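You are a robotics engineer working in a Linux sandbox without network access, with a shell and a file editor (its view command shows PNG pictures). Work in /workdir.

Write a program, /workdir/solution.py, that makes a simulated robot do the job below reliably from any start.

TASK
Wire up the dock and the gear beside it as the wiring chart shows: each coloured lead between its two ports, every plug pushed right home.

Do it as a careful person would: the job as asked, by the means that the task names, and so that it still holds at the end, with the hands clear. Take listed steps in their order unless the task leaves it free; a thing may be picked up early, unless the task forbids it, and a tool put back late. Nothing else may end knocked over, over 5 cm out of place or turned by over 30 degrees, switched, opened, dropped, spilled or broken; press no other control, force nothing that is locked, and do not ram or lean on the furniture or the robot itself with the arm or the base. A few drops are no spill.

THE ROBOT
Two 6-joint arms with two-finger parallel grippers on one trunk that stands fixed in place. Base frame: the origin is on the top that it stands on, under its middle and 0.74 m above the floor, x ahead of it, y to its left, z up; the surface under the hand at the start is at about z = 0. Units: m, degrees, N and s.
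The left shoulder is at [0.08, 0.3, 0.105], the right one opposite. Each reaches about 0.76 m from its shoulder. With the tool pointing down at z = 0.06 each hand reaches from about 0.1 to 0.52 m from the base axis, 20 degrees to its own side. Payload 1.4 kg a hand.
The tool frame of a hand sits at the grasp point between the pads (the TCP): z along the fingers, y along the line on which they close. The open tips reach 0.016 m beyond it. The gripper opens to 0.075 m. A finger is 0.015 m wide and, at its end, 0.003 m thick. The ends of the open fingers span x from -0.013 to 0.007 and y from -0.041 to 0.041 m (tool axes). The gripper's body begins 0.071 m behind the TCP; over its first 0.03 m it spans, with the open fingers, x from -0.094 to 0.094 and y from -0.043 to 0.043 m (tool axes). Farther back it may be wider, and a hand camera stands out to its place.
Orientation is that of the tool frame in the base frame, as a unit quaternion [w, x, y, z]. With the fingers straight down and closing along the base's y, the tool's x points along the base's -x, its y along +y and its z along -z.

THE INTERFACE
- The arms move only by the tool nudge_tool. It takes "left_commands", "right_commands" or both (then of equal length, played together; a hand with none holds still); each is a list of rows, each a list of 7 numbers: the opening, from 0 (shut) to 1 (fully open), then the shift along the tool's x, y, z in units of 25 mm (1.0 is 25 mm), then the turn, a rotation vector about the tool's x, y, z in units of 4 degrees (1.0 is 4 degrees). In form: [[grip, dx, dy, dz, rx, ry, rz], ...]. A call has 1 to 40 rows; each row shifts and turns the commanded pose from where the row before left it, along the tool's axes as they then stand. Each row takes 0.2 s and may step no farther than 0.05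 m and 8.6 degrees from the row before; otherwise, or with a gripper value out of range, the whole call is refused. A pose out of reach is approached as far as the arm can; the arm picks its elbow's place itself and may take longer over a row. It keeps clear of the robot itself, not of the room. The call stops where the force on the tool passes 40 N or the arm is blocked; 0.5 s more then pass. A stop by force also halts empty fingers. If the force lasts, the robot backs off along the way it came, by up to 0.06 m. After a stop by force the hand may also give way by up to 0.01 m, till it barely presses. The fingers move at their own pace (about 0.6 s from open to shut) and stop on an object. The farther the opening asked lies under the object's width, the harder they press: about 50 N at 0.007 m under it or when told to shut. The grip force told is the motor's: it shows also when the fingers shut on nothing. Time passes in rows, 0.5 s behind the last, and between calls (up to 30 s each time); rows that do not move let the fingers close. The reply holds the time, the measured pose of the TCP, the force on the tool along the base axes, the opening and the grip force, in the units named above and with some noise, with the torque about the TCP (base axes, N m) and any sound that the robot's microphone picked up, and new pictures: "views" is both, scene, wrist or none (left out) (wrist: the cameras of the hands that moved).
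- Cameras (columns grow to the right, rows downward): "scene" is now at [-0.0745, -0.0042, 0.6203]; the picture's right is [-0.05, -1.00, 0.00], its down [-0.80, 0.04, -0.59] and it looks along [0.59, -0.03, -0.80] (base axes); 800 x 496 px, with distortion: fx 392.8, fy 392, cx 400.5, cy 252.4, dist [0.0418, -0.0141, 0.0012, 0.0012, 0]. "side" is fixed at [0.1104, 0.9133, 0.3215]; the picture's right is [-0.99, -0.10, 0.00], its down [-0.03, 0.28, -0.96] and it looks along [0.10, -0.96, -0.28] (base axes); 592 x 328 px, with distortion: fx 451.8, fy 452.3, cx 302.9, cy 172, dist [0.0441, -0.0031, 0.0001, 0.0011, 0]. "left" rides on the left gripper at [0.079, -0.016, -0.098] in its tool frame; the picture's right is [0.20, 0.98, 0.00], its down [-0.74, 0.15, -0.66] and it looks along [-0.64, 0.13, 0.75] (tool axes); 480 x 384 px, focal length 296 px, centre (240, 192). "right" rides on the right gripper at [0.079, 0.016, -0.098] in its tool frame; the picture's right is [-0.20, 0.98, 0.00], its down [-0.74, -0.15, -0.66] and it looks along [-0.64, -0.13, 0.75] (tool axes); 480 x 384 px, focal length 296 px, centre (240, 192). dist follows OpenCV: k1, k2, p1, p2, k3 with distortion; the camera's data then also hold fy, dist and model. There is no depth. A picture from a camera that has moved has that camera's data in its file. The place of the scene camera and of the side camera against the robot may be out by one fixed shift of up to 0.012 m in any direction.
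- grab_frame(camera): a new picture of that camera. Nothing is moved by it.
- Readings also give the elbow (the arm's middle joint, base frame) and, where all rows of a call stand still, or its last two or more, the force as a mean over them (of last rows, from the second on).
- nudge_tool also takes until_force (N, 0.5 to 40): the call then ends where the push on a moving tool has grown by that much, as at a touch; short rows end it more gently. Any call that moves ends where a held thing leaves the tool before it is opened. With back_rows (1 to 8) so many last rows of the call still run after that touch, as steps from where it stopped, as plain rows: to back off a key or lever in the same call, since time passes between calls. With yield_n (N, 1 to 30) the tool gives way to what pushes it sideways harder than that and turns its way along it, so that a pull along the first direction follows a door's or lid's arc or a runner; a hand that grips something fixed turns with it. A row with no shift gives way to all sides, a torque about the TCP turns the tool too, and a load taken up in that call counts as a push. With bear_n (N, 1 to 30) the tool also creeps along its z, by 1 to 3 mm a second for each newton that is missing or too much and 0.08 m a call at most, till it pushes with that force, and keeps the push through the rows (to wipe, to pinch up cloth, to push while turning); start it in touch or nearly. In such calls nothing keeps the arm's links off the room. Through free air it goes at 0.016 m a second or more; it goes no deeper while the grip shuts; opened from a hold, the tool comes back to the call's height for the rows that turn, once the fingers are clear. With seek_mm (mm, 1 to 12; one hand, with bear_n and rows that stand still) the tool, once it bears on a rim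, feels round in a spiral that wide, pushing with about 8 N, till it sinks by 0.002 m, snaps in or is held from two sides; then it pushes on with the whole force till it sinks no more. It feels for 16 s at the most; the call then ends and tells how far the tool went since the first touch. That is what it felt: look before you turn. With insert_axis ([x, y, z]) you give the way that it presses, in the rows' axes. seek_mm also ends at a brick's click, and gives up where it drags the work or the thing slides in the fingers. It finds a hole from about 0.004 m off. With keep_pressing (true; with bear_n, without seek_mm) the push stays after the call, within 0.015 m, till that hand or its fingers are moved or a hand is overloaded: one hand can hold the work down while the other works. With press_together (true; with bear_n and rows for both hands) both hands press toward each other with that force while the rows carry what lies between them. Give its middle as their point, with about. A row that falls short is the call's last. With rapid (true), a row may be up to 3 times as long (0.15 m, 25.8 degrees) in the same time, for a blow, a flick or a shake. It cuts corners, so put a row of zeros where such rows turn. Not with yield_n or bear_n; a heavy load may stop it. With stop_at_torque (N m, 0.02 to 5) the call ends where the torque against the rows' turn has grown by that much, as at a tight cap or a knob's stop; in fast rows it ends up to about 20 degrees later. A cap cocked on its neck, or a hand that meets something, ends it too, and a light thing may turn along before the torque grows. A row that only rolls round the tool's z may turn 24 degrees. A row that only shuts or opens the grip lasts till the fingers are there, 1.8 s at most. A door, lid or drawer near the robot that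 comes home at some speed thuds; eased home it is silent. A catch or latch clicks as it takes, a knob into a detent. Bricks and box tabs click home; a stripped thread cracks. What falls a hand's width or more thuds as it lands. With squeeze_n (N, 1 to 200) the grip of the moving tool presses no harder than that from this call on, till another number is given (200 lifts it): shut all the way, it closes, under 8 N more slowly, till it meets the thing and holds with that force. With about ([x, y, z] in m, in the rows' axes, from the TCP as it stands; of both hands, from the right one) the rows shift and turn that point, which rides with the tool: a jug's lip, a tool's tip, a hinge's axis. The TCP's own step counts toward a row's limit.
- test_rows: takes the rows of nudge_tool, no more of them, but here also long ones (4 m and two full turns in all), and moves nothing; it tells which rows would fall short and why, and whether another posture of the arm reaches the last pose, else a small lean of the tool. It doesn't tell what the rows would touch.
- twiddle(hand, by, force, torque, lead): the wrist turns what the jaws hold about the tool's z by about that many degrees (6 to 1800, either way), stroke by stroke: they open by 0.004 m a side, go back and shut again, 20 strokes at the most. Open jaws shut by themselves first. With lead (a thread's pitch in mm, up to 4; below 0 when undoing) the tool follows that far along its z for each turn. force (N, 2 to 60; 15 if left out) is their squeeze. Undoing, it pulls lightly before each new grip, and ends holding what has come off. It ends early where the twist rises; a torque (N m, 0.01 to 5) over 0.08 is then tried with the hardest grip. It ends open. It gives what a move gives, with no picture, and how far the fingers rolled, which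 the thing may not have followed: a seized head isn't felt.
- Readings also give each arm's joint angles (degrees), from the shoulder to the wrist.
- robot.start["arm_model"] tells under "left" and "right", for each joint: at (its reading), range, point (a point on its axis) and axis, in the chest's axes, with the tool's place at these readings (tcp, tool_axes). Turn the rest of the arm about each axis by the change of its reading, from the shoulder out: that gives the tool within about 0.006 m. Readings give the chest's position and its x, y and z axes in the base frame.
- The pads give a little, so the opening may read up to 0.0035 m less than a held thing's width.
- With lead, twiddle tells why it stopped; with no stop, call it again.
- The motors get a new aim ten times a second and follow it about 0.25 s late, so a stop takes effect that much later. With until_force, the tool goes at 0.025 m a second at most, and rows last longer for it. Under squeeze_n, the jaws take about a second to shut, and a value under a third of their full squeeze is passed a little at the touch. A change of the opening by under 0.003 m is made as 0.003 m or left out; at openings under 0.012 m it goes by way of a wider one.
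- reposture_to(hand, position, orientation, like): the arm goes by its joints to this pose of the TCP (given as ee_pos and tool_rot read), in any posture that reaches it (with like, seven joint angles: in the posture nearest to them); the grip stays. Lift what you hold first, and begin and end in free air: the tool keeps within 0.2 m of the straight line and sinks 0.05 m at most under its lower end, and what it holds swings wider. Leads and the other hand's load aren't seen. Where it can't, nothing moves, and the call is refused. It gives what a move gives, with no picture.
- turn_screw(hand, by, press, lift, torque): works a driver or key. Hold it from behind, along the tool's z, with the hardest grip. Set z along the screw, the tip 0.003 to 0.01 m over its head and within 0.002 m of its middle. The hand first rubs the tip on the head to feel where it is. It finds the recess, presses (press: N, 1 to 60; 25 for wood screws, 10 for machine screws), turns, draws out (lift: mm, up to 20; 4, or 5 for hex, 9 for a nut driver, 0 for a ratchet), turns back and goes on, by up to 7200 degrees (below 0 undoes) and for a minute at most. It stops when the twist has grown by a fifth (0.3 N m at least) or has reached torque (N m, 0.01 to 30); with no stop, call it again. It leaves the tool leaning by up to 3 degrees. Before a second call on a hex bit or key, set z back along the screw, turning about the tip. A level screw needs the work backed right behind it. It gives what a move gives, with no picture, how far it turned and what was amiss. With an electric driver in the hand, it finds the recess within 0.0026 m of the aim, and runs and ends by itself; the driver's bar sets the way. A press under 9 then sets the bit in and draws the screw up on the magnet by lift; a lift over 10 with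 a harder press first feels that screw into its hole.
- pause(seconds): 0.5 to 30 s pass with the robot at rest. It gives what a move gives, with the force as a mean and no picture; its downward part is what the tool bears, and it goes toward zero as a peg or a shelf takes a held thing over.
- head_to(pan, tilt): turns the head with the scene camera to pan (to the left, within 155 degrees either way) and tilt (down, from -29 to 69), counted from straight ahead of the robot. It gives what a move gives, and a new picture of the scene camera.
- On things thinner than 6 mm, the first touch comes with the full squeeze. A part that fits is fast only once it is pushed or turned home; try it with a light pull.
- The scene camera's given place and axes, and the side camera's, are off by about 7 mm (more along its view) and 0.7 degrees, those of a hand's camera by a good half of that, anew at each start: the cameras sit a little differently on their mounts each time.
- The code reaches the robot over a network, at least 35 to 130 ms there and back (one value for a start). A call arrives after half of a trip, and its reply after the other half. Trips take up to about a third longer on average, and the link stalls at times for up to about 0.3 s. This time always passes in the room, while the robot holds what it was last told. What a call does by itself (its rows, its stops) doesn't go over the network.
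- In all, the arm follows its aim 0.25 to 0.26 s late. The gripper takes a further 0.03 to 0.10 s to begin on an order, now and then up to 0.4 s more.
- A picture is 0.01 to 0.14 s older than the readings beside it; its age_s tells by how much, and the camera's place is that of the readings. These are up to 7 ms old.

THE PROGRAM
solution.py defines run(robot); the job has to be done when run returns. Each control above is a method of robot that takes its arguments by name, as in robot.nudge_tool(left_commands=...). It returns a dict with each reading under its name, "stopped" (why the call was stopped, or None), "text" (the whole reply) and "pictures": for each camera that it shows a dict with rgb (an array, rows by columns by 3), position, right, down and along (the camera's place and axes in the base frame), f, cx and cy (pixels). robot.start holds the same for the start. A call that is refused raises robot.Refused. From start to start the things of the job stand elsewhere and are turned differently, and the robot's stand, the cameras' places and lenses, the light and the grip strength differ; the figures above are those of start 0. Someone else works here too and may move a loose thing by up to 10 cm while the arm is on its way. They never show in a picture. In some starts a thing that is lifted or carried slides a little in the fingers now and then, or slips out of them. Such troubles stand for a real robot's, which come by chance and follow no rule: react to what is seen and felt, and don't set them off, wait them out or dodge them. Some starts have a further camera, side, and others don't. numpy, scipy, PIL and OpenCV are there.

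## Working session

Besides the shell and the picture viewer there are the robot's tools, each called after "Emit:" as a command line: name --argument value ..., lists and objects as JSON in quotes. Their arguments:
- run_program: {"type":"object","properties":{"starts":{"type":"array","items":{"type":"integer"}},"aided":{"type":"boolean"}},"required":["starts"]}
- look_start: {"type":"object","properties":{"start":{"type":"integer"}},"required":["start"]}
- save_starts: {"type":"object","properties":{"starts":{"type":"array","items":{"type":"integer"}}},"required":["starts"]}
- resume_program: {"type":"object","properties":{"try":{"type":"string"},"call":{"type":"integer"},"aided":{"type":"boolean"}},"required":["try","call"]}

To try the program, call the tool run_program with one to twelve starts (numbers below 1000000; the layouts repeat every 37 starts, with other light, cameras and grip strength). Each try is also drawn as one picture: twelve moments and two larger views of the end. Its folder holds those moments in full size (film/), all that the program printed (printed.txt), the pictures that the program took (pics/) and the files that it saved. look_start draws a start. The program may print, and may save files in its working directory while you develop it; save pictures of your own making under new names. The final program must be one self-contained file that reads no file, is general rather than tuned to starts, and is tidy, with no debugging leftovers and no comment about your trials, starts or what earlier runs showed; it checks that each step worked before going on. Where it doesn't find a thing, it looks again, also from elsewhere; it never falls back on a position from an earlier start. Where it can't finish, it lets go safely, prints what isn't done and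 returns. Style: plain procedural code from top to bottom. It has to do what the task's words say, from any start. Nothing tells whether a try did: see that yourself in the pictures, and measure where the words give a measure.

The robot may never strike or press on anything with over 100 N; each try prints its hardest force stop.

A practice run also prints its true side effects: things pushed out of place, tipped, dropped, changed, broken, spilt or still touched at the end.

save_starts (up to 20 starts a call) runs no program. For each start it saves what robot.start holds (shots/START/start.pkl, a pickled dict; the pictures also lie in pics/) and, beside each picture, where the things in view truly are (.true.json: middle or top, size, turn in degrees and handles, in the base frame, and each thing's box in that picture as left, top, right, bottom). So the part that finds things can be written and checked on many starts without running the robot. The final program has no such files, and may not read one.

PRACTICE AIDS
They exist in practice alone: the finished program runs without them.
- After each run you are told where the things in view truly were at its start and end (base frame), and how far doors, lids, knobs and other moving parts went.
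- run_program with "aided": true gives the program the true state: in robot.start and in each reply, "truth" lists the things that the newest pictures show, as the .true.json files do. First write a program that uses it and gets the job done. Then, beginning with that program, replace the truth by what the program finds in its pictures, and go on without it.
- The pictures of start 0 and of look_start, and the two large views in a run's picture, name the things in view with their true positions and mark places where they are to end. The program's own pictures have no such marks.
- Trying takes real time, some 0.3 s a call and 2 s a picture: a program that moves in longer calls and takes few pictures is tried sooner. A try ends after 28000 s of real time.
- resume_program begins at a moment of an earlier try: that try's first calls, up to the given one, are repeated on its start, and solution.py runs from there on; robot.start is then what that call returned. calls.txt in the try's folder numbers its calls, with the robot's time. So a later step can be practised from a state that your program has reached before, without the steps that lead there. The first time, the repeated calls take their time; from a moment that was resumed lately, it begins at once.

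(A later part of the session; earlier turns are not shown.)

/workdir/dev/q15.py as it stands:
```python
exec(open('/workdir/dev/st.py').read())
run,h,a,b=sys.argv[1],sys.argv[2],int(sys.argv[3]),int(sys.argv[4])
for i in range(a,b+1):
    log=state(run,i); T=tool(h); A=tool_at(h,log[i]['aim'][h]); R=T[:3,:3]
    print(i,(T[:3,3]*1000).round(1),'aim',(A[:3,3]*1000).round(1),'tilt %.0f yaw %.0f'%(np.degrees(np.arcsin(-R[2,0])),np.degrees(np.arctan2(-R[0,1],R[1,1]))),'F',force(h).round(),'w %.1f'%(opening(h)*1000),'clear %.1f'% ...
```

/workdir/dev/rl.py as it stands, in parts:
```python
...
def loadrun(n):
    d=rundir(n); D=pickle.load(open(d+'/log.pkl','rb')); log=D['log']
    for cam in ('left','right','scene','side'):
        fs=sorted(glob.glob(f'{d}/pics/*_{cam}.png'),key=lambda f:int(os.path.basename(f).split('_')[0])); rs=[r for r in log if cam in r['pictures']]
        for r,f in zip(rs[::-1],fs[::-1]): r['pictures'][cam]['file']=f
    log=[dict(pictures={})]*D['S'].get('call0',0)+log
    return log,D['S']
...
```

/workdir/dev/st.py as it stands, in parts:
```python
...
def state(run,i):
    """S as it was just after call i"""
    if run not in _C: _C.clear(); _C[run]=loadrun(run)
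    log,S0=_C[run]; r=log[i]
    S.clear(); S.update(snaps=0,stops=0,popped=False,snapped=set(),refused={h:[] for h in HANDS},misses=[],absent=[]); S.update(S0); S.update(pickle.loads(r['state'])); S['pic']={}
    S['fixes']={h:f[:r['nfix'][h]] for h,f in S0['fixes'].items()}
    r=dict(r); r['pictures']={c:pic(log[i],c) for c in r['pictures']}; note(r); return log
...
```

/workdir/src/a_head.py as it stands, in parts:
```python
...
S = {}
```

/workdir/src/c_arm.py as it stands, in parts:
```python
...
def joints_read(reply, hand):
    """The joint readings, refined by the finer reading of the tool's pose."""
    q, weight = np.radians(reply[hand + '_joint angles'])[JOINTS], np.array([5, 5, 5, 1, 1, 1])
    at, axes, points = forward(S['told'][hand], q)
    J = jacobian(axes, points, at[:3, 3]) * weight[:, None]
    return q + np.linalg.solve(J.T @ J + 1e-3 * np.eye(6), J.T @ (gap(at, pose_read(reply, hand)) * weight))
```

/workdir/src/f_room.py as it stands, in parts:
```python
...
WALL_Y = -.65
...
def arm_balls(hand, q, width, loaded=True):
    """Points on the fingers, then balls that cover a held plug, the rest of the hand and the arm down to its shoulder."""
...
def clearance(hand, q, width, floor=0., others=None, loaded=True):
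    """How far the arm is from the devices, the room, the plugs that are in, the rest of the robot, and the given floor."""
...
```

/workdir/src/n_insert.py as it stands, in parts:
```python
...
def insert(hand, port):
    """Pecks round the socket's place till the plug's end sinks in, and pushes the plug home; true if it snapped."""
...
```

View /workdir/runs/060_start182/film.png

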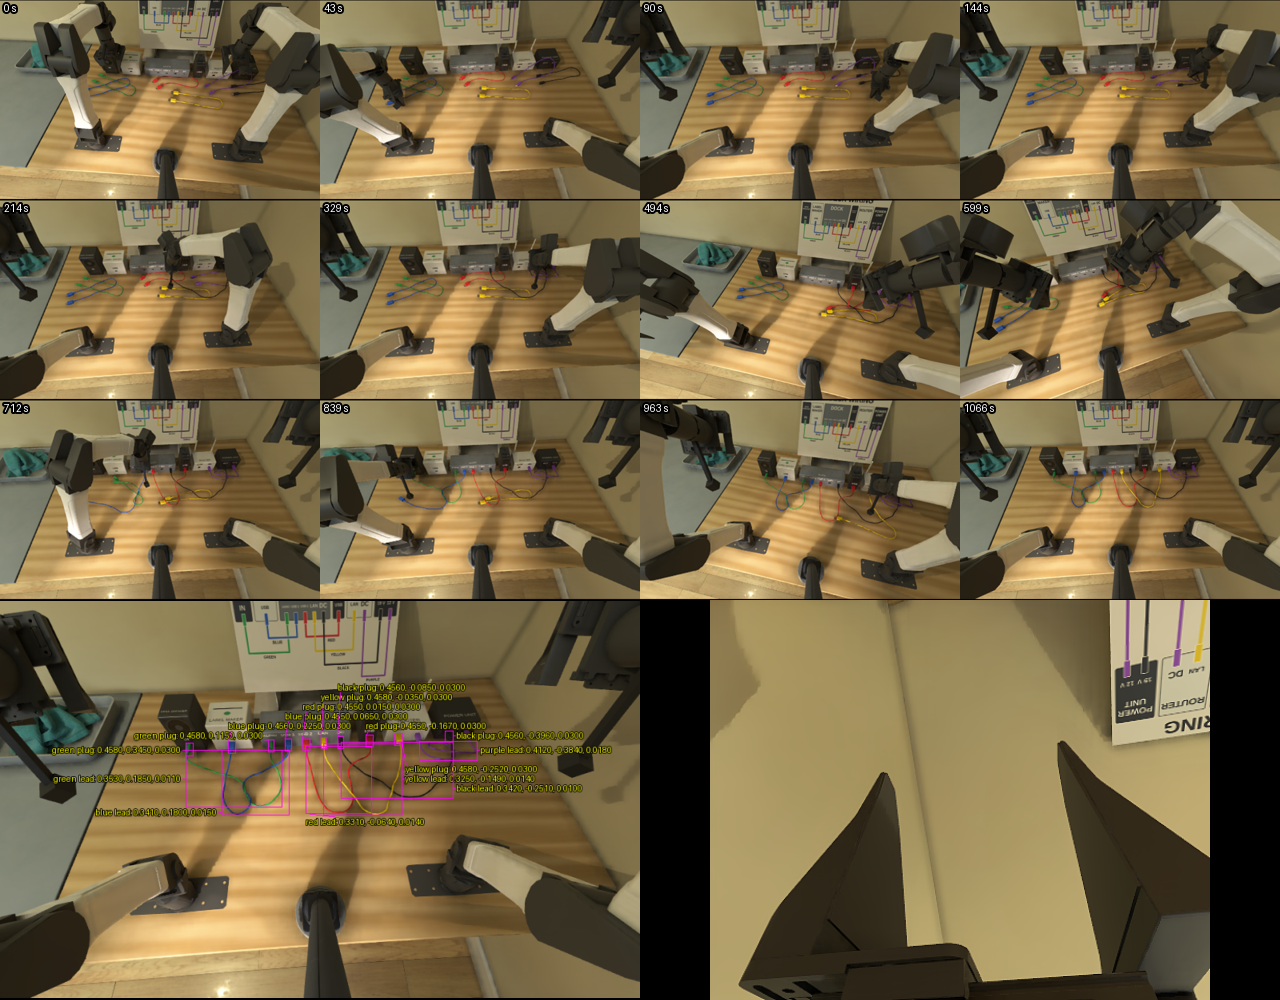

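```bash
cd /workdir && ./an 60_182 | cut -c1-400; ./an 60_183 | cut -c1-400; ./an 60_175 | cut -c1-700 | sed -n '2p;6p'; cat src/n_insert.py
```

```text
== 060_start182 plain 6
69 black(-62,-363,95) Lr70c91x67x71x75 DRAG- t119 R118 inr10T@102p1
269 red(-111,-22,107) Lr270c39 t000 R- reach Lr278(-103,-23,110) t000 t000 DRAG(-103,-23,110) Lr291(-109,-26,112)c6 t000 Lr298(-119,-31,118)c15 t000 Lr305(-144,-41,127)c25 t000 Lr312(-156,-46,129)c37 t000 R- Lr319(-166,-53,136)c49 t000 t000 DRAG(-166,-53,136)
336 red(-168,-50,119) Lr339c56 t000 R- reach Lr347(-162,-52,127)c61 t000 t000 DRAG(-162,-52,127) Lr364(-163,-52,124)c56 t000 R- reach Lr371(-163,-52,126)c39 t000 t000 DRAG(-163,-52,126) Lr387(-166,-52,127)c51 t000 R- reach Lr394(-169,-54,128)c48 t000 R- Lr401(-168,-53,129)c46 F40405 t074 R-
412 red(-176,-55,128) Lr415c38 t000 R- Lr423(-155,-51,123) t020 DRAG(-137,-118,100) Lr432(-156,-123,122)c5 t167 inr4T@457p1
496 green(-34,228,44) Ll497c54 t107 stopped in row 2 (left hand):504 R- Ll508(-82,264,66) t023 DRAG(-109,204,65) Ll517(-108,203,69)c5 t108 inl2T@545p1
551 green(-17,158,80) Ll552 t110 R110 F40583 NOSNAP586[5,-2,1] F40596 anewT inl0T@599p1
637 None
642 yellow(-199,-56,105) Lr645c20x65 t020 DRAG(-210,-158,76) Lr655(-184,-122,81)c7 t151 inr8T@681p1
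687 yellow(-219,-105,87) Lr688c0x-10x-6x-2 t019 DRAG(-212,-172,86) Lr697(-206,-168,82) t149 inr5T@722p1
== 060_start183 plain 11
324 yellow(-274,16,86) Ll325 t149 R149 BLOCK359 inl5T@361p2 ?5=1.1 NOSNAP383[13,2,1] anewF PRESS5
498 None
64 purple(-54,-267,120) Lr65c71x22x26 t000 t000 DRAG(-46,-264,118) Lr81(-26,-257,107)c0x29x47 t000 t000 DRAG(-26,-257,107) F4096 Lr97(-26,-258,107)c0x43x47 t120 R122 inr11F@186p13 Lr199(-120,-411,72)c73x96 t000 R- Lr207(-119,-413,68)c73x87x91x95 t020 DRAG(-216,-475,28) Lr216(-229,-442,94)c0x91 t119 R120 inr11T@248p1 ?11=1.1 NOSNAP270[10,3,-1] anewF PRESS11
596 black(-183,-284,90) Lr597c0x0x78x82 t021 DRAG(-146,-341,119) Lr606(-116,-336,78)c0x59x63 t000 t017 the right forearm leant on something,620 the right forearm leant on something,621 the right forearm leant on something,622 DRAG(-142,-464,78) Lr624(-77,-330,70)c58 t000 R- Lr632(-81,-327,84)c112 t000 R- Lr640(-85,-325,85)c113 t000 R- Lr648(-85,-326,85)c104 t000 R- Lr656(-114,-328,97)c38 t000 R-


# ---------------------------------------------------------------- plugging in
# S['load'] holds a held plug's pose in the tool's frame.
# S['skew'] takes the hand's pose as its joints read to its pose as its camera last saw it against the fronts.

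PLAY = np.array([.004, .008, .008, .026, .024, .02])  # a joint follows its order evenly once it has run this far one way
FLEX = .0012  # how much deeper the plug's end reads under a light push
SUNK = .0036  # it reads deeper than this under a firm push only if it is in the socket
PECKS = ((0, .3), (0, -.7), (0, 1.3), (0, -1.7), (0, 2.3), (1.1, .3), (-1.1, .3), (0, -2.7), (0, 3.3), (1.1, -.9), (-1.1, -.9), (1.1, 1.5), (-1.1, 1.5))


def correct_by_sight(hand):
    """Renews the skew from the hand's newest picture; true if the fronts were found in it."""
    fix = find_fronts(S['pic'][hand], S['skew'] @ camera(hand), 2)
    if fix:
        S['skew'] = fix['C'] @ inv(camera(hand))
    return fix is not None


def rear_rise(hand, colour):
    """How much higher than thought the held plug's rear edge shows in the hand's newest picture; None if it doesn't show."""
    pic, size = S['pic'][hand], plug_size(colour)
    ys, zs = np.linspace(-1, 1, 15) * (size[1] / 2 - .0016), np.arange(.007, -.007, -.0001)
    points = [(ROUNDING - size[0], y, z - size[2] / 2) for y in ys for z in zs]
    pixels = project(pic, S['mount'][hand], apply(S['load'][hand], points))
    shown = cv2.remap(colour_maps(pic)[colour], np.float32(pixels)[None], None, cv2.INTER_LINEAR).reshape(len(ys), -1)
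    hidden = sample(finger_mask(hand, True), pixels).reshape(len(ys), -1)
    edges = []
    for line, behind in zip(shown, hidden):
        drops = [n for n in np.flatnonzero((line[:-1] > .5) & (line[1:] <= .5)) if 15 <= n < len(zs) - 15]
        edges += [zs[n] for n in drops if line[n - 15:n].mean() > .7 and line[n:n + 15].mean() < .3 and not behind[n - 5:n + 5].any()][:1]
    edges = np.array(edges)
    support = (abs(edges[:, None] - edges) < .0003).sum(1)
    return None if support.max(initial=0) < 2 else float(np.median(edges[abs(edges - edges[support.argmax()]) < .0003]))


def tip_place(hand, port):
    """Where the end of the held plug is, counted from the middle of the port's mouth."""
    return apply(inv(port_pose(port)) @ S['skew'] @ tool(hand) @ S['load'][hand], [PLUGS[PORTS[port][2]][3], 0, 0])


def tip_joints(hand, port, x, y, z):
    """The joint readings that put the end of the held plug at this place."""
    P = inv(S['skew']) @ port_pose(port, x - PLUGS[PORTS[port][2]][3], y, z)
    q = joints_for(hand, P @ inv(S['load'][hand]), S['q'][hand], -3)
    return S['q'][hand] if q is None else q


def press(hand, port, push, q=None, **options):
    """Orders the soft joints so far beyond q that the plug's end pushes into the port with this force; gives its depth."""
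    q = S['q'][hand] if q is None else q
    T, axes, points = forward(S['arm'][hand], q)
    lever = jacobian(axes, points, apply(T @ S['load'][hand], [PLUGS[PORTS[port][2]][3], 0, 0]))[0]
    follow(hand, [q + lever * push / STIFFNESS], **options)
    return tip_place(hand, port)[0]


def line_up(hand, port, x, y, z, look=False):
    """Brings the plug's end near this place, with every joint running the way that it will run into the port."""
    near, far = tip_joints(hand, port, x, y, z), tip_joints(hand, port, x - .005, y, z)
    follow(hand, [far + np.sign(far - near) * PLAY, near], hold=1, look=look)
    if look:
        correct_by_sight(hand)


def advance(hand, port, depths, y, z):
    """Goes on through these depths, allowing for the present lag of the joints."""
    lag = S['aim'][hand] - S['q'][hand]
    follow(hand, [tip_joints(hand, port, x, y, z) + lag for x in depths], hold=1)


def slide_load(hand, by):
    """Takes the held plug to stand out farther by so much, along the line on which the camera sees its rear edge."""
    ray = apply(S['load'][hand], [-.026, 0, -.006]) - S['mount'][hand][:3, 3]
    S['load'][hand] = shifted(S['load'][hand], *ray * by / (ray @ S['load'][hand][:3, 0]))


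def feel_front(hand, port):
    """Presses the plug's end on the front above the socket, and so learns how far the plug stands out of the fingers; true if it met the front."""
    for _ in range(2):
        line_up(hand, port, -.007, 0, .006, look=True)
        depth, push = press(hand, port, 5), 5
        for _ in range(6):
            gain = press(hand, port, push) - depth
            depth += gain
            if push == 8 and gain < .0012:
                draw_back(hand, port, depth - .005)
                slide_load(hand, FLEX - depth)
                return True
            if gain > .004 and tip_place(hand, port)[2] > .02:
                break
            push = 5 if gain > .004 else 8
        slide_load(hand, -depth)
    return False


def peck(hand, port, y, z, look=False):
    """Sets the plug's end straight against this place of the front and presses lightly; true if it may be in the socket."""
    line_up(hand, port, -.004, y, z, look)
    advance(hand, port, [-.003, -.0015], y, z)
    advance(hand, port, [-.0005, .001, .0025], y, z)
    return press(hand, port, 8) > FLEX + .0004


def draw_back(hand, port, x):
    """Eases off the push, and draws the plug's end straight back to this depth."""
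    at = tip_place(hand, port)
    follow(hand, [tip_joints(hand, port, depth, at[1], at[2]) for depth in (at[0] - .002, x)], step=.008)


def astray(hand, port):
    """True if the hand has gone where it couldn't with the plug's end in the socket."""
    x, y, z = tip_place(hand, port)
    return x > PLUGS[PORTS[port][2]][3] + .01 or np.hypot(y, z) > .011


def push_home(hand, port):
    """Pushes the plug in harder and harder till it snaps, gives it a last firm push, and eases off; true if it snapped."""
    across, snaps = tip_place(hand, port)[1:], S['snaps']
    for push in (10, 13, 16, 19, 21, 22):
        depth = press(hand, port, push, tip_joints(hand, port, tip_place(hand, port)[0], *across))
        if S['snaps'] > snaps:
            break
        if push == 13 and depth < SUNK or astray(hand, port):
            return False
    for push, back in ((23, 0), (15, 0), (4, .002), (1, 0)):
        press(hand, port, push, tip_joints(hand, port, tip_place(hand, port)[0] - back, *across))
    if S['snaps'] > snaps:
        S['snapped'].add(port)
    return S['snaps'] > snaps


def push_anew(hand, port, depth):
    """Takes a fresh, square grip on a plug whose end stands this deep in the port, and pushes it home; true if it snapped."""
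    follow(hand, [], PLUGS[PORTS[port][2]][1] + .01, hold=3)
    line_up(hand, port, depth - .003, 0, 0)
    advance(hand, port, [depth - .002, depth - .001], 0, 0)
    advance(hand, port, [depth], 0, 0)
    follow(hand, [], 0, hold=4)
    return fits(opening(hand), PLUGS[PORTS[port][2]][1]) and push_home(hand, port)


def insert(hand, port):
    """Pecks round the socket's place till the plug's end sinks in, and pushes the plug home; true if it snapped."""
    stops = S['stops']
    if not feel_front(hand, port):
        return False
    for n, (y, z) in enumerate(PECKS):
        if S['stops'] > stops:
            return False
        if peck(hand, port, y / 1000, z / 1000, look=not n) and push_home(hand, port):
            return True
        if tip_place(hand, port)[0] > .004:
            break
        draw_back(hand, port, -.004)
    for _ in range(2):
        depth = tip_place(hand, port)[0]
        if depth > .004 and not astray(hand, port) and push_anew(hand, port, min(depth, PLUGS[PORTS[port][2]][3] - .001)):
            return True
    return False


def plug_in(hand, colour, port):
    """Takes the plug that the hand holds to the port and pushes it home; true if it went in."""
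    size = plug_size(colour)
    before = port_pose(port, -.07, 0, .022) @ inv(S['load'][hand])
    views = [frame(before[:3, 3] + [back, 0, 0], tool_rot(0, tilt)) for tilt in (22, 30, 38) for back in (0, -.02)]
    if not any(travel(hand, reachable(hand, T, size[1], .008), look=True) for T in views) or not fits(opening(hand), size[1]):
        return False
    sight_row(hand)
    anchor(hand)
    rise = rear_rise(hand, colour)
    rise = .0005 if rise is None else rise
    S['load'][hand] = S['load'][hand] @ frame([0, 0, rise])
    slide_load(hand, .0015 + 4 * max(0, rise - .001))
    if not can_insert(hand, port, S['load'][hand], size[1], .001):
        return False
    S['skew'] = np.eye(4)
    slide(hand, port_pose(port, -size[3] - .02, 0, .01) @ inv(S['load'][hand]))
    if insert(hand, port):
        return True
    draw_back(hand, port, -.025)
    return False


def leave_plug(hand, port):
    """Opens the fingers round a plug that is in, and draws them away."""
    S['load'].pop(hand, None)
    follow(hand, [], PLUGS[PORTS[port][2]][1] + .008, hold=3)
    slide(hand, tool(hand) @ frame([0, 0, -.04]), step=.015)
    S['home'].add(port)
    S['laid'] = None


# ---------------------------------------------------------------- checking the ports
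# S['seat'] holds how far each plug seemed to stand out when it was first seen home, since the light shifts its edges a little.

OUTS = np.arange(-.005, .022, .0001)


def colour_of(port):
    return next(colour for colour in COLOURS if port in S['wiring'][colour])


def hand_for(port):
    return min(HANDS, key=lambda hand: abs(S['arm'][hand]['points'][0, 1] - PORTS[port][3]))


def edge_colours(pic, C, port, x, facing):
    """The colours at one of the rounded top edges of a plug, if that stood out of the port by each of OUTS."""
    _, width, height, _ = PLUGS[PORTS[port][2]]
    edge = np.array([x, 0, height / 2 - ROUNDING]) + about(1, facing)[:, 2] * ROUNDING
    points = edge + [(-out, y, 0) for out in OUTS for y in np.linspace(-1, 1, 9) * (width / 2 - .003)]
    pixels = np.float32(project(pic, C, apply(port_pose(port), points))).reshape(len(OUTS), -1, 2)
    return cv2.GaussianBlur(cv2.remap(np.float32(pic['rgb']), pixels, None, cv2.INTER_CUBIC).mean(1), (1, 0), 0, sigmaY=4)


def out_by_front_edge(pic, C, port):
    """How far the plug stands out, from the step in colour at which its plain top begins."""
    line = edge_colours(pic, C, port, -ROUNDING, 40)
    steps = np.linalg.norm(line[10:160] - line[:150], axis=1)
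    uneven = [np.linalg.norm(line[n + 20:n + 110] - line[n + 60:n + 110].mean(0), axis=1).max() for n in range(len(steps))]
    first = max(np.argmax(steps - .5 * np.array(uneven)) - 5, 0)
    return OUTS[first + np.argmax(steps[first:first + 11]) + 5]


def out_by_rear_edge(pic, C, port):
    """How far the plug stands out, from the gleam on its rear edge."""
    line = edge_colours(pic, C, port, ROUNDING - PLUGS[PORTS[port][2]][0], -45).sum(1)
    rise, fall = line[20:170] - line[:150], line[20:170] - line[40:190]
    return OUTS[np.argmax(np.minimum(rise, fall) + .5 * fall) + 20]


def standing_out(hand, port):
    """How far the plug in this port stands out from its seat in the hand's newest picture: infinite if the port is empty, None if unclear."""
    pic, C, colour = S['pic'][hand], S['skew'] @ camera(hand), colour_of(port)
    gray = cv2.cvtColor(pic['rgb'], cv2.COLOR_RGB2GRAY).astype(np.float32)
    empty = any(MARKS[int(found[0])][2] == port and found[3] == PORT_Z for found in match_marks(pic, gray, C, .002, 1, .75))
    rear = apply(port_pose(port), [(x, y, 0) for x in np.arange(-.036, -.024, .001) for y in (-.002, 0, .002)])
    if empty or sample(colour_maps(pic)[colour], project(pic, C, rear)).mean() < .5:
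        return np.inf if empty or port not in S['snapped'] else None
    front = project(pic, C, [(0, PORTS[port][3] + y, z) for y in (-.03, .03) for z in (0 if colour == 'black' else .022, .08)])
    mirrored = outline_mask(gray.shape, [front]) > 0
    fit = fit_plug(pic, C, colour, port_pose(port, -.002), (.005, .001, .0003, 0, .01, .04), mirrored | finger_mask(hand))
    return np.median([out_by_front_edge(pic, C, port), out_by_rear_edge(pic, C, port), .0005 - fit['P'][0, 3] if fit else .002])


def look_at_port(port, again=False):
    """How far the plug in this port stands out, as a hand's camera sees it from above; None if it gets no good view."""
    hand = hand_for(port)
    park(HANDS[hand == 'left'])
    stances = ((-.055, .075, 0), (-.06, .09, 0), (-.07, .105, 0), (-.07, .08, 10), (-.08, .09, 20), (-.09, .07, 25), (-.11, .08, 35))
    for (x, z, tilt), yaw in product(stances, (20, -20) if again else (0,)):
        T = frame([0, PORTS[port][3], z], about(2, yaw)) @ frame([x, 0, 0], tool_rot(0, tilt))
        if travel(hand, reachable(hand, T, OPEN, .008), OPEN, look=True):
            fix = sight_row(hand)
            if fix:
                S['skew'] = fix['C'] @ inv(camera(hand))
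                return standing_out(hand, port)
    return None


def press_again(port, out, view, redo):
    """Grips the plug just seen to stand out so far and pushes it home; with redo, it is laid on the desk unless it snaps."""
    hand, size = hand_for(port), PLUGS[PORTS[port][2]]
    width, out = size[1] + .01, np.clip(out, .001, size[3] - .003)
    was_home = port in S['home']
    S['home'].discard(port)
    for load in usual_loads(port):
        T = port_pose(port, -out - .003) @ inv(load)
        if can_insert(hand, port, load, width, .002) and travel(hand, joints_for(hand, T @ frame([0, 0, -.035])), width):
            anchor(hand)
            slide(hand, T, step=.012)
            S['load'][hand] = load
            if push_anew(hand, port, size[3] - out) or not redo:
                leave_plug(hand, port)
            else:
                draw_back(hand, port, -.025)
                put_away(hand, port, view)
            return
    if was_home:
        S['home'].add(port)


def check_port(port, view):
    """Takes note if the plug has come out, and presses it while it stands out; true if it was handled."""
    for presses in range(4):
        out, most = look_at_port(port), S['seat'].get(port, .0003) + .0006
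        if out is None or most < out < np.inf or out == np.inf and port in S['home']:
            outs = [seen for seen in (out, look_at_port(port, True)) if seen is not None]
            out = None if not outs else np.mean(outs) if max(outs) < min(outs) + .002 else min(outs)
        if out == np.inf:
            S['home'].discard(port)
            S['seat'].pop(port, None)
        elif out is not None and port in S['home'] and (out <= most or presses and out < .002):
            S['seat'].setdefault(port, max(out, -.0006))
        elif out is not None and presses < 3:
            S['seat'].pop(port, None)
            press_again(port, out, view, presses == 2 and port not in S['redone'])
            S['redone'] |= {port} - S['home']
            continue
        return presses > 0


def check_ports(ports, view):
    """Checks these ports, and again if a plug had to be handled, since that may disturb others."""
    for _ in range(3):
        S['popped'] = False
        if not sum(check_port(port, view) for port in ports) and not S['popped']:
            break
```

```bash
cd /workdir && W=230 ./lg 60_175 605 626; python3 dev/q15.py 60_175 right 612 624 | cut -c1-220; grep -l "leant" runs/0[3-6]*/dbg.txt
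```

```text
605 drag_cord right 0.0025 True -> [-146.1 -341.9 6.5] yaw 119.9
606 look_closely right -> black [-116.1 -336.1 6.5] yaw 78.6 sure 1.00 clutter 0x59x63
611 take right 0.0150 -> 0.0000 off [4.7 1.4 3.6] F [-3 1 8]
618 take right 0.0150 -> 0.0017 off [-1 2.9 5.8] F [-3 -2 15]
620 >> the right forearm leant on something, up to 5 N
621 >> the right forearm leant on something, up to 11 N
622 >> the right forearm leant on something, up to 9 N
622 drag_cord right 0.0655 False -> [-142.3 -464.3 6.5] yaw 78.4
624 look_closely right -> black [-77.9 -330.5 6.5] yaw 70.1 sure 0.55 clutter 58
612 [-127.8 -418.7   19.5] aim [-132.5 -419.3   16.2] tilt 4 yaw -101 F [-0. -0.  8.] w 14.7 clear 52.8  []
613 [-123.8 -421.2   48.7] aim [-128.4 -418.6   49.5] tilt 4 yaw -102 F [ 1.  0. -2.] w 15.0 clear 63.2  []
614 [-131.1 -419.9   45.3] aim [-132.8 -419.6   42.5] tilt 5 yaw -101 F [1. 1. 1.] w 15.0 clear 62.7  []
615 [-135.2 -417.9   19.8] aim [-132.8 -419.6   18.5] tilt 4 yaw -102 F [0. 0. 3.] w 15.0 clear 53.3  []
616 [-135.2 -417.5   17.3] aim [-130.5 -421.2   11.3] tilt 4 yaw -101 F [-2. -0. 18.] w 14.8 clear 50.7  []
617 [-135.1 -417.1   17.9] aim [-132.8 -419.3   14.2] tilt 4 yaw -102 F [ 0. -2. 16.] w 14.8 clear 51.4  []
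618 [-133.8 -416.7   18.4] aim [-132.8 -419.3   14.2] tilt 4 yaw -101 F [-3. -2. 15.] w 1.7 clear 51.9  []
619 [-132.3 -418.9   22.6] aim [-132.8 -419.6   25.5] tilt 5 yaw -101 F [-2. -1. -3.] w 1.3 clear 56.1  []
620 [-136.5 -537.9   29.3] aim [-159.5 -547.8   25.5] tilt 1 yaw -103 F [ 4. 11.  2.] w 1.3 clear 13.3  []
621 [-154.7 -546.6   26.4] aim [-159.5 -547.8   25.5] tilt 5 yaw -101 F [-0.  9. -0.] w 20.2 clear 9.4  []
622 [-158.3 -543.9   52.8] aim [-155.2 -546.5   56.4] tilt 5 yaw -101 F [ 2.  0. -2.] w 20.2 clear 11.7  []
623 [-154.4 -497.6   65.1] aim [-154.6 -495.6   66. ] tilt 10 yaw 61 F [ 4. -3.  1.] w 74.9 clear 52.1  ['right']
624 [-112.7 -349.9   65.3] aim [-110.8 -351.7   66. ] tilt 10 yaw 15 F [ 1. -0.  1.] w 74.9 clear 58.0  ['right']
runs/060_start175/dbg.txt
```

```bash
cd /workdir && cat src/f_room.py src/i_move.py
```

```text
# ---------------------------------------------------------------- keeping clear of things

WALL_Y = -.65
BOXES = np.array([[0, right, -1, depth, left, height] for left, right, height, depth, _ in DEVICES.values()] + [
    [.05, -.36, -1, .09, -.23, .17],  # the router's aerials
    [.09, -.29, -1, 1, .19, .25], [.15, -.29, -1, 1, .19, .6],  # the chart on its stand
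    [.24, -2, -1, 1, 2, 2], [-2, -2, -1, 2, WALL_Y, 2]])
FINGER = np.array([  # three cross-sections of a finger from its tip up, in tool axes, y from its pad outward
    [[6.7, 0, 16], [6.7, 2.9, 16], [-5.5, 0, 16], [-5.5, 2.5, 16]],
    [[6.7, .9, -11], [6.7, 7.8, -11], [-28.6, .9, -10], [-28.6, 4, -10]],
    [[6.7, 3.3, -51], [6.7, 24.3, -51], [-82, 3.3, -41.5], [-82, 15, -41.5]]]) / 1000
FINGER_POINTS = np.r_[np.linspace(FINGER[0], FINGER[1], 5).reshape(-1, 3), np.linspace(FINGER[1], FINGER[2], 8)[1:].reshape(-1, 3),
                      [[-.094, 0, -.043], [-.094, .02, -.043], [-.094, .02, -.06], [-.045, .033, -.052], [.007, .033, -.052]]]
PALM = np.array([[x, y, -.073, .012] for x in (-.082, -.043, -.004) for y in (-.036, 0, .036)] + [[-.043, 0, z, .038] for z in (-.105, -.14, -.175)])


def arm_balls(hand, q, width, loaded=True):
    """Points on the fingers, then balls that cover a held plug, the rest of the hand and the arm down to its shoulder."""
    T, axes, points = forward(S['arm'][hand], q)
    lens, fingers = S['mount'][hand], FINGER_POINTS + [0, width / 2, 0]
    cube = lens[:3, 3] - .012 * lens[:3, 2]
    rise = np.cross(points[3] - points[2], axes[2]) * .23
    load = apply(S['load'][hand], [[.008, 0, 0], [-.006, 0, 0]]) if loaded and hand in S['load'] else np.zeros((0, 3))
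    centres = np.r_[apply(T, np.r_[fingers, fingers * [1, -1, 1], load, [cube, cube * [.5, .5, 1] - [0, 0, .008]], PALM[:, :3]]),
                    [points[4] + .028 * axes[4], points[3]], np.linspace(points[3], points[2] + rise, 5)[1:], np.linspace(points[2], points[1], 4)]
    return centres, np.r_[np.zeros(2 * len(fingers)), [.007] * len(load), .014, .008, PALM[:, 3], [.055] * 2, [.06] * 8]


def fixed_balls():
    """Balls that cover the head's pole and both arms' feet."""
    left, right = (moved(S['base'], S['cal'][hand][:6]) for hand in HANDS)
    pole = apply((left + right) / 2, np.linspace([0, 0, .03], [-.11, 0, .58], 9))
    feet = [apply(base, [.06, y, z]) for base, y in ((left, .3), (right, -.3)) for z in (.03, .1)]
    return np.r_[pole, feet], np.r_[[.065] * 2, [.04] * 7, [.055] * 4]


def robot_balls(hand):
    """Balls that cover the other arm and the robot's fixed parts."""
    other = HANDS[hand == 'left']
    (centres, radii), (fixed, sizes) = arm_balls(other, S['q'][other], .075), fixed_balls()
    keep = (radii > 0) | (np.arange(len(radii)) % 5 == 0)
    return np.r_[centres[keep], fixed], np.r_[radii[keep] + .02, sizes + np.r_[np.zeros(9), 0, .025, 0, .025]]


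def clearance(hand, q, width, floor=0., others=None, loaded=True):
    """How far the arm is from the devices, the room, the plugs that are in, the rest of the robot, and the given floor."""
    centres, radii = arm_balls(hand, q, width, loaded)
    plugged = [[-.055, PORTS[n][3] - .009, -1, 0, PORTS[n][3] + .009, .038] for n in S['home']]
    boxes = np.r_[BOXES, np.reshape(plugged, (-1, 6))]
    out = np.maximum(boxes[:, :3] - centres[:, None], centres[:, None] - boxes[:, 3:])
    room = (np.linalg.norm(np.maximum(out, 0), axis=2) + np.minimum(out.max(2), 0)).min(1)
    room = np.minimum(room, np.minimum(centres[:, 2] - floor, centres[:, 0] - S['base'][0, 3] + .21))
    balls, sizes = robot_balls(hand) if others is None else others
    body = (cdist(centres[:-4], np.r_[balls, centres[-3:]]) - np.r_[sizes, radii[-3:] - .025]).min(1)
    return min((room - radii).min(), (body - radii[:-4])[:-2].min())


def way_clearance(hand, a, b, width, floor, least):
    """True if the arm keeps the least clearance on its way from the joints a to b."""
    others, count = robot_balls(hand), int(np.abs(b - a) @ [.5, .5, .4, .2, .2, .1] / .015) + 2
    shares = sorted(np.linspace(0, 1, count)[1:], key=lambda s: s * 4.7 % 1)
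    return all(clearance(hand, a + (b - a) * s, width, floor, others) > least for s in shares)


def find_way(hand, a, b, width):
    """Joint readings that lead from a to b with the fingers above the leads, or None."""
    floor = .012
    least = min(.012, clearance(hand, a, width, floor) - .002, clearance(hand, b, width, floor) - .002)

    def raised(q, back, up):
        return joints_for(hand, shifted(tool_at(hand, q), -back, 0, up), q, 0)

    def ways():
        yield [b]
        lifts = ((0, .03), (.04, .02), (.04, .06), (0, .1), (.08, .12))
        for lift in lifts:
            yield [raised((a + b) / 2, *lift), b]
            yield [raised(a, *lift), raised(b, *lift), b]
            yield [raised(a, *lift), raised((a + b) / 2, lift[0] * 2, lift[1] * 1.5), raised(b, *lift), b]
        for share in () if hand in S['load'] else (.5, .2, .8, 0, 1):
            for lean in (0, -20, 15):
                middle = np.r_[a[0] + (b[0] - a[0]) * share, np.radians([lean, 95 - .75 * lean, 80, 90, 0])]
                yield [middle, b]
                for lift in lifts[1:4]:
                    yield [raised(a, *lift), middle, raised(b, *lift), b]
    for way in ways():
        if all(q is not None for q in way) and all(way_clearance(hand, p, q, width, floor, least) for p, q in zip([a] + way, way)):
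            return way
    return None


# ---------------------------------------------------------------- moving
# S['q'] holds the joints as they read, S['aim'] the joints as they were last commanded.

STIFFNESS = np.array([250., 400., 300., 13., 9., 9.])  # N m per radian
GIVE = .0001  # how far the arm bends, unseen by its motors, in m per N
OPEN = .075


def note(reply):
    S['reply'] = reply
    S['pic'].update(reply['pictures'])
    heard = ' '.join(line for line in reply['text'].split('\n') if line.startswith('heard'))
    S['snaps'] += heard.count('snap') + heard.count('click')
    S['stops'] += bool(reply['stopped'])
    if 'pop' in heard:
        S['popped'], S['snapped'] = True, set()
    for hand in HANDS:
        S['q'][hand] = joints_read(reply, hand)
    return reply


def tool(hand):
    return tool_at(hand, S['q'][hand])


def opening(hand):
    return S['reply'][hand + '_width']


def force(hand):
    return S['base'][:3, :3] @ S['reply'][hand + '_contact_force']


def row_between(A, B, grip):
    d = inv(A) @ B
    return [float(v) for v in (grip, *d[:3, 3] / .025, *np.degrees(turn_of(d[:3, :3])) / 4)]


def follow(hand, joints, width=None, step=.04, hold=0, look=False, **options):
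    """Moves through these joint readings, evenly in the joints from one to the next; true if nothing stopped it."""
    grip = S['grip'][hand] = S['grip'][hand] if width is None else min(1., width / OPEN)
    q, rows = S['aim'][hand], []
    for goal in joints:
        count, excess = 0, 2
        while excess > 1:
            count = int(count * excess) + 1
            poses = [forward(S['told'][hand], q + (goal - q) * s)[0] for s in np.linspace(0, 1, count + 1)]
            part = [row_between(A, B, grip) for A, B in zip(poses, poses[1:])]
            excess = max(max(np.linalg.norm(r[1:4]) * .025 / step, np.linalg.norm(r[4:]) * 4 / 8) for r in part)
        rows, q = rows + part, goal
    rows += [[float(grip), 0, 0, 0, 0, 0, 0]] * max(hold, 2 * look)
    S['aim'][hand] = q
    while rows:
        part, rows = rows[:40], rows[40:]
        reply = note(S['robot'].nudge_tool(**{hand + '_commands': part}, views='wrist' if look and not rows else 'none', **options))
        if 'out of reach' in reply['text']:
            S['refused'][hand].append(q)
        if reply['stopped'] or 'out of reach' in reply['text']:
            S['aim'][hand] = S['q'][hand]
            return False
    return True


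def high_above(q):
    """Joint readings with the hand high over its place at q, and turned the same way."""
    return np.r_[q[0], np.radians([10, 90, 80]), q[4:]]


def robot_allows(hand, q):
    """False if the robot has refused to go to these joints, or says that it would: it keeps its hands well off its feet."""
    if any(np.abs(q - other).max() < .06 for other in S['refused'][hand]):
        return False
    if np.linalg.norm(arm_balls(hand, q, OPEN, False)[0][:-10, :2] - S['arm'][hand]['points'][0, :2], axis=1).min() > .135:
        return True
    way = np.r_[np.linspace(S['aim'][hand], high_above(q), 5), np.linspace(high_above(q), q, 4)[1:]]
    poses = [forward(S['told'][hand], joints)[0] for joints in way]
    rows = [row_between(A, B, .5) for A, B in zip(poses, poses[1:])]
    try:
        return f'{len(rows)} (row' not in S['robot'].test_rows(**{hand + '_commands': rows})['text']
    except S['robot'].Refused:
        return True


def line_joints(hand, A, B, q):
    """Joint readings along the straight way from A to B, or None if a part of it is out of reach."""
    d, joints = gap(A, B), []
    count = int(max(np.linalg.norm(d[:3]) / .035, np.linalg.norm(d[3:]) / .13)) + 1
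    for s in np.linspace(0, 1, count + 1)[1:]:
        q = joints_for(hand, moved(A, d * s), q, 0)
        if q is None:
            return None
        joints.append(q)
    return joints


def slide(hand, T, **options):
    """Moves the tool straight to T."""
    joints = line_joints(hand, tool_at(hand, S['aim'][hand]), T, S['aim'][hand])
    return joints is not None and follow(hand, joints, **options)


def creep(hand, T, **options):
    """A short step to T that carries on the last move, and allows for the lag of the joints after that."""
    q = joints_for(hand, T, S['q'][hand], 0)
    return q is not None and np.linalg.norm(force(hand)) < 14 and follow(hand, [q + np.clip(S['aim'][hand] - S['q'][hand], -.02, .02)], **options)


def go(hand, q, width, **options):
    """Goes to the joints q on a way that is clear."""
    way = None if q is None else find_way(hand, S['aim'][hand], q, max(opening(hand), width or 0))
    return way is not None and follow(hand, way, width, **options)


def travel(hand, q, width=None, **options):
    """Goes to the joints q; if the robot refuses the way there, an empty hand tries again from high above."""
    refusals = len(S['refused'][hand])
    arrived = go(hand, q, width, **options)
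    if len(S['refused'][hand]) == refusals or hand in S['load']:
        return arrived
    return go(hand, high_above(q), width) and go(hand, S['refused'][hand].pop(), width, **options)


def anchor(hand):
    """Repeats the commanded pose as an absolute order, so that it is known exactly."""
    T = forward(S['told'][hand], S['aim'][hand])[0]
    v = turn_of(T[:3, :3])
    angle = np.linalg.norm(v)
    try:
        note(S['robot'].reposture_to(hand=hand, position=T[:3, 3].tolist(), like=np.degrees(np.insert(S['aim'][hand], 2, 0)).tolist(),
                                     orientation=np.r_[np.cos(angle / 2), v / angle * np.sin(angle / 2)].tolist()))
    except S['robot'].Refused:
        pass


def begin(robot):
    start = robot.start
    S.update(robot=robot, base=np.eye(4), arm={}, cal={}, mount={}, tips={}, pic={}, q={}, load={}, grip=dict.fromkeys(HANDS, 1.))
    S.update(home=set(), snapped=set(), redone=set(), seat={}, snaps=0, stops=0, popped=False)
    S['told'] = {hand: load_arm(start, hand) for hand in HANDS}
    S['told mount'] = {hand: inv(pose_read(start, hand)) @ camera_read(start['pictures'][hand]) for hand in HANDS}
    S['fixes'], S['touches'], S['refused'] = ({hand: [] for hand in HANDS} for _ in range(3))
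    S['tip sightings'] = {hand: ([], []) for hand in HANDS}
    note(start)
    S['aim'] = dict(S['q'])


def place_row(row):
    S['base'] = inv(frame([row[0], row[1], 0], rot([0, 0, row[2]])))
    for hand in HANDS:
        use_calibration(hand, np.zeros(len(CAL_SPREAD)))
```

```bash
cd /workdir && cat > /tmp/a.py <<'E'
import sys; sys.path.insert(0,'/workdir/dev')
from st import *
for i in (619,620,621,622):
    state('60_175',i)
    hand='right'; q=S['q'][hand]
    c,r=arm_balls(hand,q,.02)
    print(i,np.degrees(q).round(0), 'clear',round(clearance(hand,q,.02,-1)*1000,1))
    print(np.c_[c[-10:],r[-10:]].round(3)[[0,1,2,3,4,5,6]])
    print(S['reply']['text'][:600])
E
python3 /tmp/a.py; cat dev/st.py | head -40
```

```text
619 [-27.   7. 119.  48.  96.  76.] clear 57.9
[[-0.127 -0.451  0.189  0.055]
 [-0.14  -0.446  0.263  0.055]
 [-0.187 -0.423  0.301  0.06 ]
 [-0.234 -0.4    0.339  0.06 ]
 [-0.281 -0.377  0.376  0.06 ]
 [-0.328 -0.354  0.414  0.06 ]
 [-0.348 -0.343  0.361  0.06 ]]
time: 856.0
left_ee_pos: [0.2394, 0.3491, 0.3559]
left_tool_rot: [0.44, -0.12, 0.888, 0.059]
left_contact_force: [-0.1, -1.2, -0.8]
left_moment: [-0.02, -0.05, 0.03]
left_width: 0.0746
left_gripper_force: 0.1
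left_joint angles: [-15.1, -32.2, 0.0, 80.3, 79.2, 90.3, 0.3]
left_elbow: [-0.057, 0.269, 0.328]
right_ee_pos: [0.3394, -0.4132, 0.0263]
right_tool_rot: [0.068, 0.783, 0.618, -0.03]
right_contact_force: [-1.7, -1.0, -3.0]
right_moment: [0.02, -0.05, 0.05]
right_width: 0.0013
right_gripper_force: 52.9
right_joint angles: [-26.6, 7.4, 0.0, 118.9, 48.1, 96.4, 76.6]
right_elbow: [0.1078, -0.3
620 [-47.  18. 104.  48.  89.  57.] clear 13.3
[[-0.152 -0.582  0.193  0.055]
 [-0.166 -0.57   0.266  0.055]
 [-0.203 -0.53   0.301  0.06 ]
 [-0.241 -0.49   0.335  0.06 ]
 [-0.278 -0.45   0.369  0.06 ]
 [-0.316 -0.41   0.404  0.06 ]
 [-0.328 -0.395  0.349  0.06 ]]
time: 859.0
left_ee_pos: [0.2394, 0.349, 0.3558]
left_tool_rot: [0.44, -0.12, 0.888, 0.059]
left_contact_force: [1.6, -0.2, 0.5]
left_moment: [0.01, -0.07, 0.06]
left_width: 0.0746
left_gripper_force: 0.0
left_joint angles: [-15.1, -32.2, 0.0, 80.3, 79.2, 90.3, 0.3]
left_elbow: [-0.057, 0.269, 0.328]
right_ee_pos: [0.3302, -0.5373, 0.035]
right_tool_rot: [0.082, 0.789, 0.609, 0.012]
right_contact_force: [3.9, 10.8, 2.1]
right_moment: [0.02, -0.1, -0.03]
right_width: 0.0013
right_gripper_force: 52.9
right_joint angles: [-47.4, 18.1, 0.0, 104.2, 48.2, 89.5, 57.3]
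right_elbow: [0.1289, -0.3749, 0
621 [-48.  18. 104.  50.  96.  55.] clear 9.4
[[-0.154 -0.581  0.194  0.055]
 [-0.166 -0.57   0.267  0.055]
 [-0.204 -0.53   0.301  0.06 ]
 [-0.241 -0.49   0.335  0.06 ]
 [-0.279 -0.45   0.37   0.06 ]
 [-0.316 -0.41   0.404  0.06 ]
 [-0.328 -0.395  0.349  0.06 ]]
time: 860.4
left_ee_pos: [0.2394, 0.3491, 0.3558]
left_tool_rot: [0.439, -0.121, 0.888, 0.059]
left_contact_force: [0.0, -0.9, 0.8]
left_mean force: [0.19, -0.43, -0.16]
left_moment: [-0.01, -0.09, 0.05]
left_width: 0.0746
left_gripper_force: 0.0
left_joint angles: [-15.1, -32.2, 0.0, 80.3, 79.2, 90.3, 0.3]
left_elbow: [-0.057, 0.269, 0.328]
right_ee_pos: [0.3117, -0.5464, 0.032]
right_tool_rot: [0.075, 0.782, 0.617, -0.043]
right_contact_force: [-0.1, 8.5, -0.3]
right_mean force: [1.89, 7.56, 0.79]
right_moment: [0.0, -0.06, -0.04]
right_width: 0.0202
right_gripper_force: 0.0
right_joint angl
622 [-48.  16. 100.  56.  96.  56.] clear 11.7
[[-0.156 -0.58   0.22   0.055]
 [-0.167 -0.57   0.293  0.055]
 [-0.207 -0.527  0.322  0.06 ]
 [-0.246 -0.485  0.351  0.06 ]
 [-0.286 -0.443  0.379  0.06 ]
 [-0.325 -0.4    0.408  0.06 ]
 [-0.333 -0.389  0.352  0.06 ]]
time: 861.1
left_ee_pos: [0.2394, 0.349, 0.3558]
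left_tool_rot: [0.439, -0.121, 0.888, 0.059]
left_contact_force: [0.4, -0.3, -0.9]
left_moment: [0.03, -0.09, 0.06]
left_width: 0.0746
left_gripper_force: 0.0
left_joint angles: [-15.1, -32.2, 0.0, 80.3, 79.2, 90.3, 0.2]
left_elbow: [-0.057, 0.269, 0.328]
right_ee_pos: [0.3084, -0.543, 0.0582]
right_tool_rot: [0.068, 0.783, 0.617, -0.045]
right_contact_force: [1.9, 0.4, -2.5]
right_moment: [0.1, 0.08, -0.07]
right_width: 0.0202
right_gripper_force: 0.0
right_joint angles: [-47.6, 16.3, 0.0, 100.2, 56.0, 95.7, 55.6]
right_elbow: [0.1239, -0.369, 
import sys; sys.path.insert(0,'/workdir/dev')
from rl import *
exec(lib())
import time
np.set_printoptions(precision=4, suppress=True, linewidth=170)
_C={}
def state(run,i):
    """S as it was just after call i"""
    if run not in _C: _C.clear(); _C[run]=loadrun(run)
    log,S0=_C[run]; r=log[i]
    S.clear(); S.update(snaps=0,stops=0,popped=False,snapped=set(),refused={h:[] for h in HANDS},misses=[],absent=[]); S.update(S0); S.update(pickle.loads(r['state'])); S['pic']={}
    S['fixes']={h:f[:r['nfix'][h]] for h,f in S0['fixes'].items()}
    r=dict(r); r['pictures']={c:pic(log[i],c) for c in r['pictures']}; note(r); return log
def scene_view():
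    p=S['pic']['scene']; C=S['base']@camera_read(p)
    return make_view(p, C, solid_mask(p, C, HANDS), (S['base'][0, 3] + .04, WALL_Y), (.1, .65), .002)
def desc(P):
    R = P[:3, :3]; return '%s yaw %.1f pitch %.1f roll %.1f' % ((P[:3, 3] * 1000).round(1), heading(R[:, 0]), np.degrees(np.arcsin(R[2, 0])), np.degrees(np.arcsin(R[2, 1])))
def draw_plug(im,p,C,P,size,col=(0,255,255),k=1):
    c=project(p,C,apply(P,CORNERS*np.array(size[:3])/2-[size[0]/2,0,0])); f=lambda q:tuple(np.int32(((q if 'dist' in p else np.array([479,383])-q)+.5)*k*16))
    for i in range(8):
        for j in (1,2,4):
            if i&j==0: cv2.line(im,f(c[i]),f(c[i|j]),col,1,cv2.LINE_AA,4)
    t=project(p,C,apply(P,[[0,0,0],[size[3],0,0]])); cv2.line(im,f(t[0]),f(t[1]),col,1,cv2.LINE_AA,4)
def robot_allows(hand,q): return True
```

```bash
cd /workdir && cat > dev/wall.py <<'E'
import sys,glob; sys.path.insert(0,'/workdir/dev')
from st import *
out=[]
for n in sys.argv[1:]:
  for d in sorted(glob.glob(f'/workdir/runs/0{n}_start*')):
    run=f'{n}_'+d.split('start')[1]
    log,S0=loadrun(run); best=[]
    for i,r in enumerate(log):
        if 'state' not in r or i<60: continue
        try: st=pickle.loads(r['state'])
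        except Exception: continue
        S.clear(); S.update(S0); S.update(st)
        q=joints_read(r,'right')
        c,rad=arm_balls('right',q,.02,False)
        d_=c[:,1]-rad-WALL_Y
        best.append((round(d_[-10:].min()*1000),round(d_[:-10].min()*1000),i,int(d_[-10:].argmin()),np.degrees(q).round(0).tolist()))
    b=min(best); h=min(best,key=lambda x:x[1])
    print(run,'arm',b,'hand',h[1],h[2])
E
python3 dev/wall.py 52 53 60 2>&1 | cut -c1-150
```

```text
52_100 arm (26, 43, 1012, 0, [-88.0, 39.0, 56.0, 81.0, 81.0, -89.0]) hand 23 710
52_108 arm (39, 33, 70, 0, [-36.0, 27.0, 88.0, 63.0, 96.0, 39.0]) hand 33 70
52_109 arm (37, 151, 174, 5, [20.0, -25.0, 95.0, 80.0, 90.0, -0.0]) hand 41 238
52_74 arm (94, 293, 1031, 5, [45.0, -25.0, 95.0, 81.0, 90.0, 1.0]) hand 137 496
52_77 arm (47, 49, 608, 0, [-100.0, 10.0, 85.0, 80.0, 90.0, -0.0]) hand 49 301
52_81 arm (58, 67, 257, 0, [-101.0, 10.0, 85.0, 79.0, 91.0, 0.0]) hand 67 257
52_82 arm (123, 137, 236, 0, [-48.0, 41.0, 68.0, 46.0, 68.0, -43.0]) hand 137 236
52_83 arm (101, 113, 116, 1, [-31.0, 21.0, 110.0, 63.0, 47.0, -108.0]) hand 112 114
52_86 arm (36, 17, 549, 0, [-75.0, 37.0, 65.0, 59.0, 91.0, 4.0]) hand 17 549
52_92 arm (48, 50, 299, 0, [-100.0, 10.0, 85.0, 80.0, 90.0, -0.0]) hand 50 299
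52_93 arm (74, 74, 163, 0, [-19.0, 14.0, 118.0, 47.0, 46.0, -93.0]) hand 72 94
52_95 arm (50, 76, 116, 1, [-66.0, 49.0, 63.0, 78.0, 46.0, -108.0]) hand 76 116
53_111 arm (23, 42, 1230, 0, [-80.0, -28.0, 132.0, 74.0, 80.0, -79.0]) hand 25 748
53_114 arm (47, 48, 381, 0, [-100.0, 10.0, 86.0, 78.0, 89.0, -1.0]) hand 48 381
53_117 arm (130, 138, 73, 0, [-10.0, -1.0, 119.0, 37.0, 85.0, -9.0]) hand 138 73
53_118 arm (59, 67, 86, 0, [-100.0, 10.0, 85.0, 79.0, 89.0, -1.0]) hand 67 86
53_119 arm (115, 116, 73, 0, [-72.0, 23.0, 99.0, 46.0, 81.0, 25.0]) hand 116 73
53_122 arm (125, 139, 67, 0, [-34.0, -2.0, 121.0, 42.0, 76.0, -32.0]) hand 137 87
53_123 arm (122, 136, 625, 0, [-46.0, 54.0, 34.0, 81.0, 84.0, -42.0]) hand 136 625
53_126 arm (34, 22, 1641, 0, [-42.0, 15.0, 95.0, 66.0, 99.0, 48.0]) hand 22 1641
53_129 arm (50, 50, 473, 0, [-100.0, 10.0, 85.0, 80.0, 90.0, 0.0]) hand 50 473
53_132 arm (113, 127, 247, 0, [-66.0, 22.0, 97.0, 41.0, 57.0, -62.0]) hand 112 255
53_137 arm (124, 139, 93, 0, [-48.0, 42.0, 54.0, 69.0, 75.0, -49.0]) hand 138 711
53_145 arm (127, 138, 163, 0, [-26.0, 10.0, 124.0, 7.0, 74.0, -17.0]) hand 134 112
60_148 arm (101, 279, 498, 5, [40.0, -25.0, 95.0, 80.0, 90.0, 0.0]) hand 135 560
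60_155 arm (61, 70, 565, 0, [-100.0, 10.0, 85.0, 80.0, 91.0, 0.0]) hand 70 565
60_156 arm (120, 137, 547, 0, [-87.0, 17.0, 90.0, 69.0, 81.0, -85.0]) hand 137 547
60_160 arm (123, 136, 699, 0, [-46.0, 55.0, 31.0, 82.0, 84.0, -42.0]) hand 136 699
60_163 arm (126, 135, 679, 0, [-20.0, 37.0, 66.0, 79.0, 91.0, -22.0]) hand 135 679
60_166 arm (47, 46, 331, 0, [-100.0, 10.0, 85.0, 79.0, 89.0, -1.0]) hand 46 331
60_169 arm (123, 139, 83, 0, [-51.0, 37.0, 68.0, 59.0, 73.0, -51.0]) hand 137 620
60_174 arm (124, 139, 72, 0, [-51.0, 36.0, 69.0, 59.0, 73.0, -52.0]) hand 138 76
60_175 arm (13, 15, 620, 0, [-47.0, 18.0, 104.0, 48.0, 89.0, 57.0]) hand 9 621
60_178 arm (124, 137, 471, 0, [-35.0, 38.0, 64.0, 73.0, 84.0, -31.0]) hand 137 73
60_182 arm (127, 137, 175, 0, [-26.0, 7.0, 124.0, 5.0, 72.0, -18.0]) hand 127 118
60_183 arm (35, 151, 501, 5, [20.0, -25.0, 95.0, 80.0, 89.0, -1.0]) hand 43 322
```

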